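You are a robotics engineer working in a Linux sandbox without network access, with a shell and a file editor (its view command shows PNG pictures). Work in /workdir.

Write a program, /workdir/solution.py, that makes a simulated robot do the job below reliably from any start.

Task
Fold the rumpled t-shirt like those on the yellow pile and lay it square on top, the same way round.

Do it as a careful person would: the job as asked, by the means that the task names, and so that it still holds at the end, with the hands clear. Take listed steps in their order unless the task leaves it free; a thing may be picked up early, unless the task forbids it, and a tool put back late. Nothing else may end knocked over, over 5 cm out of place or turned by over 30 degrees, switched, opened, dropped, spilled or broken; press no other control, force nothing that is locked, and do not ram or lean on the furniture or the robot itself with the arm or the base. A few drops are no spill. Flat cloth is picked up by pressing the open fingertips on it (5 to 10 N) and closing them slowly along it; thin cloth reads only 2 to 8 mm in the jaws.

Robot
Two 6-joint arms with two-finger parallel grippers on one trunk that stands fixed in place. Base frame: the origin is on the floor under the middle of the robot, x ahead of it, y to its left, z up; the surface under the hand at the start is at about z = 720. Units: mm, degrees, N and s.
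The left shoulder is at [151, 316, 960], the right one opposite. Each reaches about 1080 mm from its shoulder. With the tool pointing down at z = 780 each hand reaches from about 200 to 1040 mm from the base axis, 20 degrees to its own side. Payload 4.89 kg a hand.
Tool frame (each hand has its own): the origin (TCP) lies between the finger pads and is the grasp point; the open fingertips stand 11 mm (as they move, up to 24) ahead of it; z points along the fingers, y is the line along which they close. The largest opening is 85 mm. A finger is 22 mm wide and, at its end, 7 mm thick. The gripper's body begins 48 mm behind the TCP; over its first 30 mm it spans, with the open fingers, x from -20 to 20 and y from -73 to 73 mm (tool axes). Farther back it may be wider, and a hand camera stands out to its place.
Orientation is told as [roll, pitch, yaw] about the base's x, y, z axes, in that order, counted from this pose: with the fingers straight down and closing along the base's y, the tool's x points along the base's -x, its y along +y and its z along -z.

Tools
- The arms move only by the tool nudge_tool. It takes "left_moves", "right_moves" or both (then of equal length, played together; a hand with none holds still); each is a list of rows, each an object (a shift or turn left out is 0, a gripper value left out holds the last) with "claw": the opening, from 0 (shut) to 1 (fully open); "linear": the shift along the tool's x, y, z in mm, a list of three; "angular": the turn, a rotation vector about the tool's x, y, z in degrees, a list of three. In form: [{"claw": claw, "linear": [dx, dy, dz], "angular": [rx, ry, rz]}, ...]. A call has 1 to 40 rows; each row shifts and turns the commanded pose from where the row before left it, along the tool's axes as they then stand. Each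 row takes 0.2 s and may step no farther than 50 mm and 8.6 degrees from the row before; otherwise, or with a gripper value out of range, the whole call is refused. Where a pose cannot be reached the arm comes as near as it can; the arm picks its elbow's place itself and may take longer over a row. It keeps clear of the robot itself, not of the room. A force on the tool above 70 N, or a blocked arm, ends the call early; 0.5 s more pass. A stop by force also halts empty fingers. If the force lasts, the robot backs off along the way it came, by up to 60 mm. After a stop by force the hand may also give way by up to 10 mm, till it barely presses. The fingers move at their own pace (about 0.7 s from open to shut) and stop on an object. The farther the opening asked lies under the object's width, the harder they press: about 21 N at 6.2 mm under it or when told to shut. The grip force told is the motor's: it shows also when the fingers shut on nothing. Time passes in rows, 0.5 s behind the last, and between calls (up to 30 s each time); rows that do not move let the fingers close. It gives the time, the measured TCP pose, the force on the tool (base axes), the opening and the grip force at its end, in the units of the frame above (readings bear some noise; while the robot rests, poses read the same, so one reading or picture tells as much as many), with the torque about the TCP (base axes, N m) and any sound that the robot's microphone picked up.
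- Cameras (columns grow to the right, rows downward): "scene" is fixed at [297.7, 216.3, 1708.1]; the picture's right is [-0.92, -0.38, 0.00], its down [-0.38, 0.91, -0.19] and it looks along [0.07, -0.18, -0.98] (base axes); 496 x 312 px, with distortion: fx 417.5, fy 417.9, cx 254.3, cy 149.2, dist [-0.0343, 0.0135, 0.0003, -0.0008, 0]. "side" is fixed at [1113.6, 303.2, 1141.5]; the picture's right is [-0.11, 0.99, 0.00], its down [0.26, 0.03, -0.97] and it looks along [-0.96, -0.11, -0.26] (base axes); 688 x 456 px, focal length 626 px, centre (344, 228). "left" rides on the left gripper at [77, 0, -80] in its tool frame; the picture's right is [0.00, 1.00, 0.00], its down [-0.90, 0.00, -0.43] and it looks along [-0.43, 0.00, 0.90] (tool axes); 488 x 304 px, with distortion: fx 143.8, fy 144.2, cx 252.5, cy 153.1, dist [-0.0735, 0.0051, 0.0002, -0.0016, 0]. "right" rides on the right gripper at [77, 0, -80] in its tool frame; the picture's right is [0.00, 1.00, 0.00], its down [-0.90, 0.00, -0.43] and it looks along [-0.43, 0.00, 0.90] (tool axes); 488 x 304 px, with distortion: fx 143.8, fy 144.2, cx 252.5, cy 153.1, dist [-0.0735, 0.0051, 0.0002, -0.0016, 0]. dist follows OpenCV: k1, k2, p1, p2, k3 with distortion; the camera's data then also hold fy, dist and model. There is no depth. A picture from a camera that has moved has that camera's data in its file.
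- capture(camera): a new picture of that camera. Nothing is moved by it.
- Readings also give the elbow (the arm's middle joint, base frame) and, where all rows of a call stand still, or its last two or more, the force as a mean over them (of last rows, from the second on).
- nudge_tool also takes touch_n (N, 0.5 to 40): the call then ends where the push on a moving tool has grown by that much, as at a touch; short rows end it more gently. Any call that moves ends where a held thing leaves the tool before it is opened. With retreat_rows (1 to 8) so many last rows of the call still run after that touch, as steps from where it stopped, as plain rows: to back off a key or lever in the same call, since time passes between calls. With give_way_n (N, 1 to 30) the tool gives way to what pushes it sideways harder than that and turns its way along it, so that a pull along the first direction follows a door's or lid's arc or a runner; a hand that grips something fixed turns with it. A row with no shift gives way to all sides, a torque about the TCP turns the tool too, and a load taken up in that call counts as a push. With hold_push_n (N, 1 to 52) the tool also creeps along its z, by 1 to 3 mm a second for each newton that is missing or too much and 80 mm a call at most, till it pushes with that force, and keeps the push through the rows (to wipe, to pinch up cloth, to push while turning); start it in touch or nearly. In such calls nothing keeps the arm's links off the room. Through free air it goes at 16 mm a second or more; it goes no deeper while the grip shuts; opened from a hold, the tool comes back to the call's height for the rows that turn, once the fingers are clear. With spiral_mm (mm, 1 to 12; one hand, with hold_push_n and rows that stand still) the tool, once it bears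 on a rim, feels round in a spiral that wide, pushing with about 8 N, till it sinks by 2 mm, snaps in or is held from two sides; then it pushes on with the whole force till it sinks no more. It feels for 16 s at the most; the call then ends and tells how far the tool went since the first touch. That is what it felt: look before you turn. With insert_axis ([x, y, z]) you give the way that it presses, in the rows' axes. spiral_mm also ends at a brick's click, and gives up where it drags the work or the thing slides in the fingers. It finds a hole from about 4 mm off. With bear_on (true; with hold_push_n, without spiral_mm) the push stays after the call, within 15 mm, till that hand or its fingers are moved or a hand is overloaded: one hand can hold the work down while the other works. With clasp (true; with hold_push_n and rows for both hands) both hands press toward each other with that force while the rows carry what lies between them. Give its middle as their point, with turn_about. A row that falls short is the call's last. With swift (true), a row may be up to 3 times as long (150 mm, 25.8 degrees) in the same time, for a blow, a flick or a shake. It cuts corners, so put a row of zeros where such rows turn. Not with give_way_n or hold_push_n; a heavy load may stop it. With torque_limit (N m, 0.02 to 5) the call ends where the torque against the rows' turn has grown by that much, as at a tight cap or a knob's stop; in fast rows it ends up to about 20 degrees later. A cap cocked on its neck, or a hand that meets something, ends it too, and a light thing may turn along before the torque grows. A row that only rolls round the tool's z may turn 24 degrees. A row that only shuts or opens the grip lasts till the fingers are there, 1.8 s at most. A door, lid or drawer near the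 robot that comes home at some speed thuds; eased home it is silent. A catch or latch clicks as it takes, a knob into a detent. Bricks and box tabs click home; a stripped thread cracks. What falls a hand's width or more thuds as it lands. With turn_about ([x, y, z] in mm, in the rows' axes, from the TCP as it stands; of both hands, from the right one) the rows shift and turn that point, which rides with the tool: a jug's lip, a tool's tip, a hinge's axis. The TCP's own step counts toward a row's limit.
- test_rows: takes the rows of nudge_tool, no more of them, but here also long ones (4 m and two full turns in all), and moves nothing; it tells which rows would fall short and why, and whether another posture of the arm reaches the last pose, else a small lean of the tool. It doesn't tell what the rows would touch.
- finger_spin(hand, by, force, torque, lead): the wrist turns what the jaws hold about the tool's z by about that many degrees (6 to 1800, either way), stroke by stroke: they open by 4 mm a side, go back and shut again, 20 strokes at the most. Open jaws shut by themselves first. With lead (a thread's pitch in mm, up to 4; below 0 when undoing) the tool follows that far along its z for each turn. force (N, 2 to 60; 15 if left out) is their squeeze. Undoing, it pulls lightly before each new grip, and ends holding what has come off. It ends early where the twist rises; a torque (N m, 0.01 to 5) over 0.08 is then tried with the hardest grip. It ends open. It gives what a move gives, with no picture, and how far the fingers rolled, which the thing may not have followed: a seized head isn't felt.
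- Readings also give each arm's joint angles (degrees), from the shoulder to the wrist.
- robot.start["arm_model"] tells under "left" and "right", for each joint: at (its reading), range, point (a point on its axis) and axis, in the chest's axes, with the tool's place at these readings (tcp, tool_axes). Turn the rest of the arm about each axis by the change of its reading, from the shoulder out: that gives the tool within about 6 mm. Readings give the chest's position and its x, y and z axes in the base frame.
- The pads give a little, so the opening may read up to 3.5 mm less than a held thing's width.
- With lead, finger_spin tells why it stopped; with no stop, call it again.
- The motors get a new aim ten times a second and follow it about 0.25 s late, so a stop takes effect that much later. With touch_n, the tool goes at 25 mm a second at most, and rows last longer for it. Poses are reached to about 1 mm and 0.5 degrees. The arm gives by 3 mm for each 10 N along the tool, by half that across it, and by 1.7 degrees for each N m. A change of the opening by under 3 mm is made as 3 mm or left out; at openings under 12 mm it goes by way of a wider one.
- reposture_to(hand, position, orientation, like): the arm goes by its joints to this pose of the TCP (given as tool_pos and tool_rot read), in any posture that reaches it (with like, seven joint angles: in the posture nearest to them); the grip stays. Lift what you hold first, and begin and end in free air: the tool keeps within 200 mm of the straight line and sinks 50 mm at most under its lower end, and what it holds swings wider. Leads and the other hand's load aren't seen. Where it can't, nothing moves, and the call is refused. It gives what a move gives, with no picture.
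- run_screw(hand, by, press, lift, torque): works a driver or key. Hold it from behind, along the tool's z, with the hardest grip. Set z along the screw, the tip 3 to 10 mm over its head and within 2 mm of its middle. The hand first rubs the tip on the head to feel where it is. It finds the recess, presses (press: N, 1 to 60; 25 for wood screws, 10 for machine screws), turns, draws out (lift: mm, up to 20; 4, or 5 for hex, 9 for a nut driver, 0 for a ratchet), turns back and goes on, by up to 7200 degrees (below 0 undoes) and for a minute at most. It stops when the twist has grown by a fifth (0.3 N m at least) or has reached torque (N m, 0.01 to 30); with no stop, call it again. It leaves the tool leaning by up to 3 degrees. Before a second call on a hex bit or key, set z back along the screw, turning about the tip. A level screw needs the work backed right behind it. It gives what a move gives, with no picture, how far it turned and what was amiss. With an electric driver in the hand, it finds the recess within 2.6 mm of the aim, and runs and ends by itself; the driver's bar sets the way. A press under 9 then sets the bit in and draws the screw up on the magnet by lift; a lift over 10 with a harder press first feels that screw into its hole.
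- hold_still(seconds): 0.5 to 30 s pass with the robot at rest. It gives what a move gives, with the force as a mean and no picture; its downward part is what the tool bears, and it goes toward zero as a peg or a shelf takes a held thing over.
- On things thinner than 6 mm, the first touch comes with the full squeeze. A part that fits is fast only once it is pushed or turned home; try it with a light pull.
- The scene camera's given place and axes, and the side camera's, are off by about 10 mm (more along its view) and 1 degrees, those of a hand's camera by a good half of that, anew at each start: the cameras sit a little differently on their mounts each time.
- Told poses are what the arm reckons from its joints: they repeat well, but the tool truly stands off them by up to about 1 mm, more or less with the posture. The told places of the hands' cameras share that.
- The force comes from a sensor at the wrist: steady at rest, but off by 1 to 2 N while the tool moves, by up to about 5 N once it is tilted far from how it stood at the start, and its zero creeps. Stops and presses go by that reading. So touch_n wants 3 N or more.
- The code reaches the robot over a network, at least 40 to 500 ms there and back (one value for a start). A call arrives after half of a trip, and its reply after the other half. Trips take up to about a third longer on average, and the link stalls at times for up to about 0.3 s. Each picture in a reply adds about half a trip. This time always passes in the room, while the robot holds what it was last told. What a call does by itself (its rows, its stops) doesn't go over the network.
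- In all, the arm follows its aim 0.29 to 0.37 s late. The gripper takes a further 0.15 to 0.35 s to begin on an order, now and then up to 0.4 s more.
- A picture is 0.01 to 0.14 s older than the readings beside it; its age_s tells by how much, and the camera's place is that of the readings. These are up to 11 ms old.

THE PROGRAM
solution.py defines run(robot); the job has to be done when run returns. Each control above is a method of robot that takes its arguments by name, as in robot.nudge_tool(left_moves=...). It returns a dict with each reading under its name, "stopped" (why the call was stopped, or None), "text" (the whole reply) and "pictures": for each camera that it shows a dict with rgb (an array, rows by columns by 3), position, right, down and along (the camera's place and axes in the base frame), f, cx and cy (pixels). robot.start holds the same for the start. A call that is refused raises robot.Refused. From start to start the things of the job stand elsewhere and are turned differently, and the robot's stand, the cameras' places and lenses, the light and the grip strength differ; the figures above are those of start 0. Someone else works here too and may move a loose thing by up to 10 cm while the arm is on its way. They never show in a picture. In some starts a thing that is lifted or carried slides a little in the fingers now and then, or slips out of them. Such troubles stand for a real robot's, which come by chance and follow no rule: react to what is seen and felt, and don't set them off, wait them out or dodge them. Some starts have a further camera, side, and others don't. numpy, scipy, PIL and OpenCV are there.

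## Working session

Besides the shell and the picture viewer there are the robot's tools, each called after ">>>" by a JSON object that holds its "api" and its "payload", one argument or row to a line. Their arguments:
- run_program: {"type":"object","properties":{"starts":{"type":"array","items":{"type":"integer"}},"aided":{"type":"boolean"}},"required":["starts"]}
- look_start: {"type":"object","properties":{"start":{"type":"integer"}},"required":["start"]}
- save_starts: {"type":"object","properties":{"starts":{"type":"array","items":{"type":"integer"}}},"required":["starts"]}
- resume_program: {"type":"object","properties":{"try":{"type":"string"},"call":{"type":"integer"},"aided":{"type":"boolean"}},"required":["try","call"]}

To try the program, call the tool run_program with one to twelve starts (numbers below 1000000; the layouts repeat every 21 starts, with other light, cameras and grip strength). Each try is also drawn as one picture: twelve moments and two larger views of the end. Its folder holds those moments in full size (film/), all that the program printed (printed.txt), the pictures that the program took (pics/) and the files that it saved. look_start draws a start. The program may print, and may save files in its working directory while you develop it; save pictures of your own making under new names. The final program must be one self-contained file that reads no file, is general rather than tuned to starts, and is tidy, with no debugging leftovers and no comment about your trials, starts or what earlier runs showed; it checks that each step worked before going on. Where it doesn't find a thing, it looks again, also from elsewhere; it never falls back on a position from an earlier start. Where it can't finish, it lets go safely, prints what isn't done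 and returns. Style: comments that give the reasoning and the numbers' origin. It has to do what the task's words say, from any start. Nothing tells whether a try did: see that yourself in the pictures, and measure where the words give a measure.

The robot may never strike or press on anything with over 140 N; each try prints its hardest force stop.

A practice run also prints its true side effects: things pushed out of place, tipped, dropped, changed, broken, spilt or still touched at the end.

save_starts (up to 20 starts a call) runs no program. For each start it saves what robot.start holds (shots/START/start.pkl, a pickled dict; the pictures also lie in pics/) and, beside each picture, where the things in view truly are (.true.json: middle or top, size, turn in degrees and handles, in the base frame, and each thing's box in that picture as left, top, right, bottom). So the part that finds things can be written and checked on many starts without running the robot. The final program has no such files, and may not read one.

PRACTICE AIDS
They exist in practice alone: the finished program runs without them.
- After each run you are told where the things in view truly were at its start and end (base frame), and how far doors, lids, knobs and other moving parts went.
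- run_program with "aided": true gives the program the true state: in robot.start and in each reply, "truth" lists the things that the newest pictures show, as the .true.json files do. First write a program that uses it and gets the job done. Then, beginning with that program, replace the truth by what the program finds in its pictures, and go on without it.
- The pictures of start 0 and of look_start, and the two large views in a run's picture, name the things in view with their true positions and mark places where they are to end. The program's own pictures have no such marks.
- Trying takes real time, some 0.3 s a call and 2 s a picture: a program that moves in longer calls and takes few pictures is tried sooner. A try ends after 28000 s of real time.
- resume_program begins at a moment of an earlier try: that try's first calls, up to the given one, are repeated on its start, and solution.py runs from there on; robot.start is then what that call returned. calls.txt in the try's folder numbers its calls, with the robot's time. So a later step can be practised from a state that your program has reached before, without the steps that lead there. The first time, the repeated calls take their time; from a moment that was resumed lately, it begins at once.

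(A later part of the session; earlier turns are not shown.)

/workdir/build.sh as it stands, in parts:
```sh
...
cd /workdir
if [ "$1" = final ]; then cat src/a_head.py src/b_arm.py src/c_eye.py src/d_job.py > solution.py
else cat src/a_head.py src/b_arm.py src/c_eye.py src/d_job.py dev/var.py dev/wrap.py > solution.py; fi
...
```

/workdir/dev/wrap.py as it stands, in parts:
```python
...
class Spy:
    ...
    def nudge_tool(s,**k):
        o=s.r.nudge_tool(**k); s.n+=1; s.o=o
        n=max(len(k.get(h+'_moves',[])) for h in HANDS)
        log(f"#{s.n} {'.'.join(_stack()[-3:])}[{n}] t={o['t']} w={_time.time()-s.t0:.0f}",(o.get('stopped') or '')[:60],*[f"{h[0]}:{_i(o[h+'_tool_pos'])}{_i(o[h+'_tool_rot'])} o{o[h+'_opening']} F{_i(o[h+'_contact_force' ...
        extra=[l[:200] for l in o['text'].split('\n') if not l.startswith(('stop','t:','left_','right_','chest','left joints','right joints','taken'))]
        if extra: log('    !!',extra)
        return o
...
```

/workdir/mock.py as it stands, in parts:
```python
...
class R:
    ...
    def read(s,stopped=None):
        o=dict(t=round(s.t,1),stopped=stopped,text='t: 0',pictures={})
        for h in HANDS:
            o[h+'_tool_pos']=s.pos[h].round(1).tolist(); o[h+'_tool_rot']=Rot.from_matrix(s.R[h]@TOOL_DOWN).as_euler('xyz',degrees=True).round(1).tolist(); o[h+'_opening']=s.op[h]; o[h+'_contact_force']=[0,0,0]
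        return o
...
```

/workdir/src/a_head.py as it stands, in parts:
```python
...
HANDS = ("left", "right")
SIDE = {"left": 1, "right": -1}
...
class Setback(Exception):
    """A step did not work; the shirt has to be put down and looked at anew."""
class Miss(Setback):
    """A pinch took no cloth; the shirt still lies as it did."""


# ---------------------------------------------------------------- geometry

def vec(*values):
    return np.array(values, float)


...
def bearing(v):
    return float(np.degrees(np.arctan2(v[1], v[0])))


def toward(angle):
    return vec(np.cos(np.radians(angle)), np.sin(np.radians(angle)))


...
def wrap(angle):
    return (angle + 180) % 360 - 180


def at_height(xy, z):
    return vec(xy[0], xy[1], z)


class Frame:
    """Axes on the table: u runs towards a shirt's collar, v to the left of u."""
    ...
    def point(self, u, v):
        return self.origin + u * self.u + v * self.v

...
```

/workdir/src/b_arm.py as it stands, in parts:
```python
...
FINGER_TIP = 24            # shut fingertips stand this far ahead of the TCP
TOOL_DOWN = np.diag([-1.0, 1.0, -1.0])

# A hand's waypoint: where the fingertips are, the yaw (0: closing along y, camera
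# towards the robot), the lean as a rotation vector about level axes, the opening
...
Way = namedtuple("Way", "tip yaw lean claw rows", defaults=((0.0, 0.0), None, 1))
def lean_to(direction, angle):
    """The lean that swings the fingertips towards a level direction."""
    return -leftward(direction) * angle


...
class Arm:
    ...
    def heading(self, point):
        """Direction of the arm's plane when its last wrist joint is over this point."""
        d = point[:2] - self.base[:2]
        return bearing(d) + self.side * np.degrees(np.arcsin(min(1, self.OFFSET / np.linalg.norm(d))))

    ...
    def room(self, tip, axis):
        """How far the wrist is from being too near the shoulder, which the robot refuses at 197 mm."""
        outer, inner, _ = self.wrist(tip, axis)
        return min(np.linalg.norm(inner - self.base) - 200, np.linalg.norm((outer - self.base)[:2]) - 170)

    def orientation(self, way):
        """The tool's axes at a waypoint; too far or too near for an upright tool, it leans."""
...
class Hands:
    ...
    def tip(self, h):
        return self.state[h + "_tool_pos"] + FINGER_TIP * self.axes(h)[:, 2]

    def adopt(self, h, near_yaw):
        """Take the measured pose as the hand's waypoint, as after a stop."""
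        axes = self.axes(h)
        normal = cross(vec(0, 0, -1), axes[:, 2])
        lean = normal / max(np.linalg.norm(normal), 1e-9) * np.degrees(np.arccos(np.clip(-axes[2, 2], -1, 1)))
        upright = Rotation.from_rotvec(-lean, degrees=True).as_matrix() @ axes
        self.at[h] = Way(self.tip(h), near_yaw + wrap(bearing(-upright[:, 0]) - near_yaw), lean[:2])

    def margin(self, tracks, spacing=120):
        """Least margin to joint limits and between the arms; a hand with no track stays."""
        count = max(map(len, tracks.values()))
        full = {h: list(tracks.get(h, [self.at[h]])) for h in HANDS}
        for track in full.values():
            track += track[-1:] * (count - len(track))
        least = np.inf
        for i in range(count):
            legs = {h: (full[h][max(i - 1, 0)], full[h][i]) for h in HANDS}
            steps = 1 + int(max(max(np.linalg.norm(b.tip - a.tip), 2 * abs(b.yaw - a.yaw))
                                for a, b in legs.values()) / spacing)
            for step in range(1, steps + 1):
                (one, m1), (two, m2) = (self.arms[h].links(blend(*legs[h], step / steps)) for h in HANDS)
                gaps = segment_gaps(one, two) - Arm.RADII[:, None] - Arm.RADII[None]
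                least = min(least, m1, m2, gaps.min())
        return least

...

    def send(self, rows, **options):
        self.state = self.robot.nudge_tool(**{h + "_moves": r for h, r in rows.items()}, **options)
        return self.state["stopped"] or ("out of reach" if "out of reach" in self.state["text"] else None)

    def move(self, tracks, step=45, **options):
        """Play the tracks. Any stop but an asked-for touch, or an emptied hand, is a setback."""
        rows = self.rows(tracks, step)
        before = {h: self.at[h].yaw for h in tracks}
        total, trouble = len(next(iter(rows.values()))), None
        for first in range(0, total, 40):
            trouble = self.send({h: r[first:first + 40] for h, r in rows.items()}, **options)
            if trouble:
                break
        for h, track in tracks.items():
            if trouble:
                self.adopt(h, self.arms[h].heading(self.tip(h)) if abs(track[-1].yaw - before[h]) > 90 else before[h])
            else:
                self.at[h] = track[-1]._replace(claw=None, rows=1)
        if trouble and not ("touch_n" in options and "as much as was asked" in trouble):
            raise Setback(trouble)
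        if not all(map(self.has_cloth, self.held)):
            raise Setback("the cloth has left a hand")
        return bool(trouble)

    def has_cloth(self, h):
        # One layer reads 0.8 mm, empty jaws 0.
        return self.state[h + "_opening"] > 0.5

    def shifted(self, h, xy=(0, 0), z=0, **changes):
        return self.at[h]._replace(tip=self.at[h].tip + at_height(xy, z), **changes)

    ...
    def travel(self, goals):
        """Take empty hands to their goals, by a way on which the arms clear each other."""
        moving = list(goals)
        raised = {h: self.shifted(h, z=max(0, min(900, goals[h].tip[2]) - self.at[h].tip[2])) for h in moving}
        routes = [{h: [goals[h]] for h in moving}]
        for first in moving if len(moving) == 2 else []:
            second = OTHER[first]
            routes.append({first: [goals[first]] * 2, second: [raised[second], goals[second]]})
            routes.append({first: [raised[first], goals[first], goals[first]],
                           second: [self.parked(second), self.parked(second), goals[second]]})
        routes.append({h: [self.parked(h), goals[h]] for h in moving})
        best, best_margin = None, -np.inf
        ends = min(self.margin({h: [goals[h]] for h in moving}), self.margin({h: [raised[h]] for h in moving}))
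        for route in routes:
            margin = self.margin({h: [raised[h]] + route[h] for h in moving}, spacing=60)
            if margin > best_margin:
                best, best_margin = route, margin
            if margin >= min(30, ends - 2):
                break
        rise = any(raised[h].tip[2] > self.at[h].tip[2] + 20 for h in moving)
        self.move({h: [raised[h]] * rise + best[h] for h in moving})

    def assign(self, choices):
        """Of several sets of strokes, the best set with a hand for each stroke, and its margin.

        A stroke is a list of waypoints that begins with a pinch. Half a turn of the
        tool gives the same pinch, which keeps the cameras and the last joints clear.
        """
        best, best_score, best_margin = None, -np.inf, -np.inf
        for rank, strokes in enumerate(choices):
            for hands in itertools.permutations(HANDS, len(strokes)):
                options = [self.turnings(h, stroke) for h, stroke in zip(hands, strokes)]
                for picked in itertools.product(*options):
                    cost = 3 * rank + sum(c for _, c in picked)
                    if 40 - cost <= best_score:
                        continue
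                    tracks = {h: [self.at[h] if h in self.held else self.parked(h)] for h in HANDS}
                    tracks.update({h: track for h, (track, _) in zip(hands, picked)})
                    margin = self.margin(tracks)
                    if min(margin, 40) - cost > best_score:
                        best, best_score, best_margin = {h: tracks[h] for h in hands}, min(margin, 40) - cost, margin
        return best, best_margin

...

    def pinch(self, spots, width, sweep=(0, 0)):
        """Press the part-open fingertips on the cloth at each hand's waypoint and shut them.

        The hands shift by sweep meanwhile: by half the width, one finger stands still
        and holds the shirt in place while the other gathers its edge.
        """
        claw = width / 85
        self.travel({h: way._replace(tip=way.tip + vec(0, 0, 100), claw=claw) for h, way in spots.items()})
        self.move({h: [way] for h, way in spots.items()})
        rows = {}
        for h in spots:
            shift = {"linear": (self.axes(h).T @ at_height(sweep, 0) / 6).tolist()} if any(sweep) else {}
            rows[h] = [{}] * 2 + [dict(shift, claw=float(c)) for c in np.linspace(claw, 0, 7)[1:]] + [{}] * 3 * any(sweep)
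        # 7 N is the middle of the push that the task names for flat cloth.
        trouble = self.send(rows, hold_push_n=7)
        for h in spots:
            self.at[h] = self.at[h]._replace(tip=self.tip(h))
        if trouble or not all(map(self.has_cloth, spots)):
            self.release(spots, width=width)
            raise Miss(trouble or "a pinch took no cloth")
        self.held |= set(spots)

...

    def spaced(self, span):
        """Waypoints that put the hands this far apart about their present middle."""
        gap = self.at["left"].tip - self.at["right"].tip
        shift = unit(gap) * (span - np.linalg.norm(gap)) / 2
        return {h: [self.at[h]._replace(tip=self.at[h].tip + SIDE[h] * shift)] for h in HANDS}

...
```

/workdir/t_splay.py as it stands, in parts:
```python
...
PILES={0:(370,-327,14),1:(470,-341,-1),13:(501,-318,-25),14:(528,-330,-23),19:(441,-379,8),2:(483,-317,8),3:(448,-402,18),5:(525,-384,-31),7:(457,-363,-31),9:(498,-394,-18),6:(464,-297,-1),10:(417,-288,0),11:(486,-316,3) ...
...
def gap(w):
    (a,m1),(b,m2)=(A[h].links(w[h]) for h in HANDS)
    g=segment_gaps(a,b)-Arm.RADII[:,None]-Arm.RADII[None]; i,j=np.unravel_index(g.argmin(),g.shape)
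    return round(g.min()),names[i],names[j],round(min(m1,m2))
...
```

View /workdir/tmp/a.png

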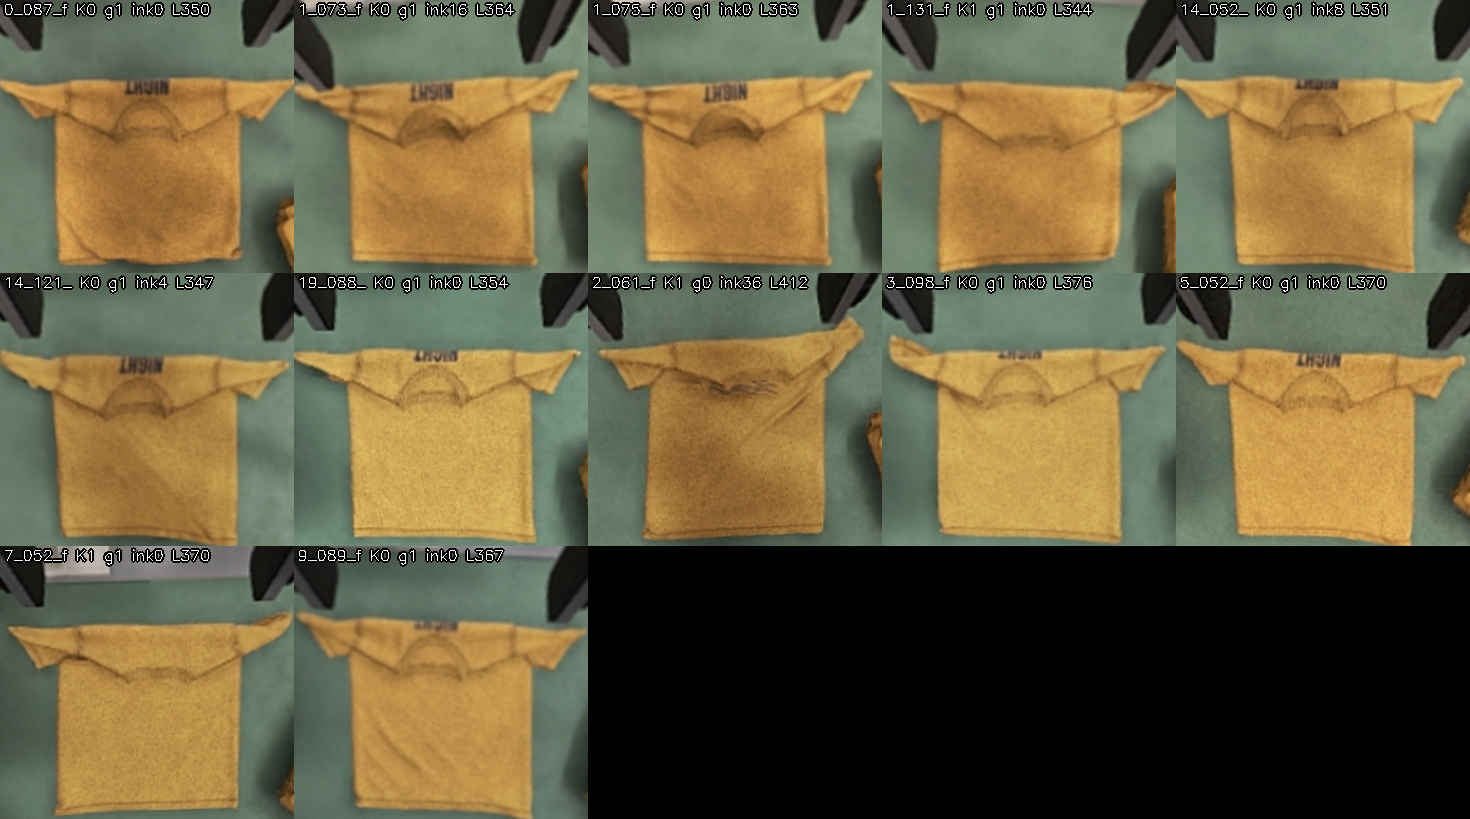

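```bash
cd /workdir && cat >> t_splay.py <<'E'
print()
import itertools
for l in (0,3,19,10,18):
    x,y,th=PILES[l]; f=Frame((x,y),th); res=[]
    for lv,lu,rv,ru in itertools.product((0,15,30),(-15,0,15,30),(0,15,30),(-15,0,15,30)):
        ms=[]
        for u,z in ((-100,800),(-120,860),(-60,880)):
            w={h:Way(at_height(f.point(u,SIDE[h]*78),z),th-90*SIDE[h],lean_to(-SIDE[h]*f.v,a)+lean_to(-f.u,b)) for h,a,b in (('left',lv,lu),('right',rv,ru))}
            g=gap(w); ms.append((min(g[0],g[3]),g))
        res.append((min(ms)[0],(lv,lu,rv,ru),min(ms)[1]))
    res.sort(key=lambda r:-(min(r[0],50)-0.3*np.abs(r[1]).sum()))
    print(l,res[:5]); print('    ',[r for r in res if r[1] in((15,0,15,0),(30,0,0,0),(30,0,15,0),(15,15,15,0))])
    w=Way(at_height(f.point(-100,-78),800),th+90); print('  auto',A['right'].orientation(w)[:,2].round(2))
E
python3 t_splay.py | tail -16
```

```text
0 [(43, (0, 30, 0, 30), (43, 'jaws', 'shoulder', 150)), (42, (15, 30, 0, 30), (42, 'jaws', 'shoulder', 150)), (44, (30, 30, 0, 30), (44, 'jaws', 'shoulder', 150)), (27, (0, 30, 0, 15), (27, 'jaws', 'shoulder', 118)), (28, (15, 30, 0, 15), (28, 'jaws', 'shoulder', 118))]
     [(8, (30, 0, 15, 0), (8, 'jaws', 'shoulder', 38)), (-3, (30, 0, 0, 0), (-3, 'jaws', 'shoulder', 57)), (0, (15, 15, 15, 0), (0, 'jaws', 'shoulder', 38)), (-8, (15, 0, 15, 0), (-8, 'jaws', 'shoulder', 38))]
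  auto [-0.17  0.01 -0.98]
3 [(49, (0, 15, 0, 0), (49, 'w2', 'w1', 58)), (58, (0, 30, 0, 0), (78, 'jaws', 'shoulder', 58)), (50, (15, 15, 0, 0), (50, 'jaws', 'shoulder', 58)), (49, (15, 0, 0, 15), (49, 'w2', 'upper', 92)), (69, (0, 15, 15, 15), (69, 'w2', 'w1', 72))]
     [(38, (15, 15, 15, 0), (39, 'jaws', 'shoulder', 38)), (31, (30, 0, 0, 0), (31, 'jaws', 'shoulder', 58)), (27, (15, 0, 15, 0), (27, 'jaws', 'shoulder', 38)), (21, (30, 0, 15, 0), (21, 'jaws', 'shoulder', 38))]
  auto [ 0.  0. -1.]
19 [(58, (0, 15, 0, 0), (58, 'jaws', 'shoulder', 97)), (75, (0, 30, 0, 0), (80, 'hand', 'hand', 75)), (57, (15, 0, 0, 15), (57, 'jaws', 'shoulder', 128)), (56, (15, 15, 0, 0), (56, 'jaws', 'shoulder', 97)), (59, (0, 15, 15, 15), (59, 'jaws', 'shoulder', 99))]
     [(42, (30, 0, 0, 0), (42, 'jaws', 'shoulder', 97)), (44, (15, 15, 15, 0), (44, 'jaws', 'shoulder', 66)), (32, (30, 0, 15, 0), (32, 'jaws', 'shoulder', 66)), (27, (15, 0, 15, 0), (27, 'jaws', 'shoulder', 66))]
  auto [ 0.  0. -1.]
10 [(53, (0, 0, 0, 0), (53, 'w2', 'w2', 56)), (54, (0, 0, 15, 0), (95, 'w2', 'w1', 54)), (56, (0, 15, 0, 0), (72, 'hand', 'hand', 56)), (56, (15, 0, 0, 0), (96, 'hand', 'hand', 56)), (52, (0, -15, 0, 15), (52, 'w2', 'w1', 182))]
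     [(54, (15, 0, 15, 0), (120, 'jaws', 'shoulder', 54)), (56, (30, 0, 0, 0), (121, 'hand', 'hand', 56)), (54, (15, 15, 15, 0), (122, 'hand', 'hand', 54)), (54, (30, 0, 15, 0), (133, 'jaws', 'shoulder', 54))]
  auto [-0.07 -0.01 -1.  ]
18 [(50, (0, 0, 0, 0), (50, 'w2', 'w2', 64)), (50, (0, -15, 0, 0), (50, 'w2', 'w1', 64)), (62, (0, 0, 0, 15), (62, 'w2', 'w2', 156)), (55, (0, 0, 15, 0), (94, 'jaws', 'shoulder', 55)), (56, (0, 15, 0, 0), (56, 'w2', 'w2', 64))]
     [(55, (15, 0, 15, 0), (110, 'jaws', 'shoulder', 55)), (59, (30, 0, 0, 0), (122, 'hand', 'hand', 59)), (55, (15, 15, 15, 0), (120, 'jaws', 'shoulder', 55)), (55, (30, 0, 15, 0), (125, 'jaws', 'shoulder', 55))]
  auto [-0.14 -0.03 -0.99]
```

```bash
cd /workdir && cp -r src src_008 && python3 - <<'E'
import re
p='src/a_head.py'; s=open(p).read()
s=s.replace('''    """A pinch took no cloth; the shirt still lies as it did."""
''','''    """A pinch took no cloth; the shirt still lies as it did."""


class Lost(Setback):
    """No loose shirt lies on the table."""
''')
open(p,'w').write(s)

p='src/b_arm.py'; s=open(p).read()
s=s.replace('''TOOL_DOWN = np.diag([-1.0, 1.0, -1.0])
''','''TOOL_DOWN = np.diag([-1.0, 1.0, -1.0])
SAFE_MARGIN = 28           # the robot keeps its arms up to 25 mm farther apart than Arm's radii do
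''')
a=s.index('    def adopt(self'); b=s.index('    def margin(self')
s=s[:a]+'''    def adopt(self, h, near_yaw):
        """Take the measured place and yaw as the hand's waypoint, as after a stop."""
        axes = self.axes(h)
        upright = Rotation.align_vectors([[0, 0, -1]], [axes[:, 2]])[0].apply(axes[:, 0])
        self.at[h] = Way(self.tip(h), near_yaw + wrap(bearing(-upright) - near_yaw))

'''+s[b:]
a=s.index('    def send(self'); b=s.index('    def has_cloth(self')
s=s[:a]+'''    def send(self, rows, **options):
        """Gives what went wrong, if anything did."""
        try:
            self.state = self.robot.nudge_tool(**{h + "_moves": r for h, r in rows.items()}, **options)
        except self.robot.Refused as refusal:
            return str(refusal)
        return self.state["stopped"] or ("out of reach" if "out of reach" in self.state["text"] else None)

    def move(self, tracks, step=45, first_row=None, **options):
        """Play the tracks. Any stop but an asked-for touch, or an emptied hand, is a setback."""
        rows = {h: [first_row] * bool(first_row) + r for h, r in self.rows(tracks, step).items()}
        total, trouble = len(next(iter(rows.values()))), None
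        for first in range(0, total, 40):
            trouble = self.send({h: r[first:first + 40] for h, r in rows.items()}, **options)
            if trouble:
                break
        for h, track in tracks.items():
            if trouble:
                self.adopt(h, self.arms[h].heading(self.tip(h)))
            else:
                self.at[h] = track[-1]._replace(claw=None, rows=1)
        if trouble and not ("touch_n" in options and "as much as was asked" in trouble):
            raise Setback(trouble)
        if not all(map(self.has_cloth, self.held)):
            raise Setback("the cloth has left a hand")

'''+s[b:]
s=s.replace('''            if margin >= min(30, ends - 2):''','''            if margin >= min(SAFE_MARGIN + 10, ends - 2):''')
s=s.replace('''                    if 40 - cost <= best_score:''','''                    if ample - cost <= best_score:''')
s=s.replace('''                    if min(margin, 40) - cost > best_score:
                        best, best_score, best_margin = {h: tracks[h] for h in hands}, min(margin, 40) - cost, margin''','''                    score = min(margin, ample) - cost
                    if score > best_score:
                        best, best_score, best_margin = {h: tracks[h] for h in hands}, score, margin''')
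s=s.replace('''        best, best_score, best_margin = None, -np.inf, -np.inf
        for rank''','''        best, best_score, best_margin = None, -np.inf, -np.inf
        ample = SAFE_MARGIN + 20
        for rank''')
a=s.index('    def pinch(self'); b=s.index('    def spaced(self')
s=s[:a]+'''    def pinch(self, spots, width):
        """Press the part-open fingertips on the cloth at each hand's waypoint and shut them slowly."""
        claw = width / 85
        self.travel({h: way._replace(tip=way.tip + vec(0, 0, 100), claw=claw) for h, way in spots.items()})
        self.move({h: [way] for h, way in spots.items()})
        # Steps of about 7 mm; 7 N is the middle of the push that picks up flat cloth.
        rows = [{}] * 2 + [{"claw": float(c)} for c in np.linspace(claw, 0, round(width / 7) + 1)[1:]]
        trouble = self.send({h: rows for h in spots}, hold_push_n=7)
        for h in spots:
            self.at[h] = self.at[h]._replace(tip=self.tip(h))
        if trouble or not all(map(self.has_cloth, spots)):
            self.release(spots, width=width)
            raise Miss(trouble or "a pinch took no cloth")
        self.held |= set(spots)

    def release(self, hands, onward=(0, 0), width=24, rise=70):
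        """Open and leave. Going onward, the trailing finger brushes the pinched edge flat."""
        self.held -= set(hands)
        self.move({h: [self.shifted(h, onward, rows=3)] * any(onward) + [self.shifted(h, onward, rise)] for h in hands},
                  first_row={"claw": width / 85})

    def back_off(self):
        """Lift the hands a little, each in the direction that leaves the arms most room."""
        shifts = [(0, 0)] + [50 * toward(angle) for angle in range(0, 360, 60)]
        choices = [{h: [self.shifted(h, shift, 50)] for h, shift in zip(HANDS, pair)}
                   for pair in itertools.product(shifts, repeat=2)]
        self.move(max(choices, key=lambda tracks: min(self.margin(tracks), 2 * SAFE_MARGIN)))

'''+s[b:]
open(p,'w').write(s)
E
python3 - <<'E'
import numpy as np
from scipy.spatial.transform import Rotation
print(Rotation.align_vectors([[0,0,-1]],[[0,0,-1.]])[0].as_rotvec(), Rotation.align_vectors([[0,0,-1]],[[0,0.5,-.866]])[0].as_rotvec(degrees=True))
import scipy; print(scipy.__version__)
E
```

```text
[0. 0. 0.] [-30.00072778   0.           0.        ]
1.16.1
```

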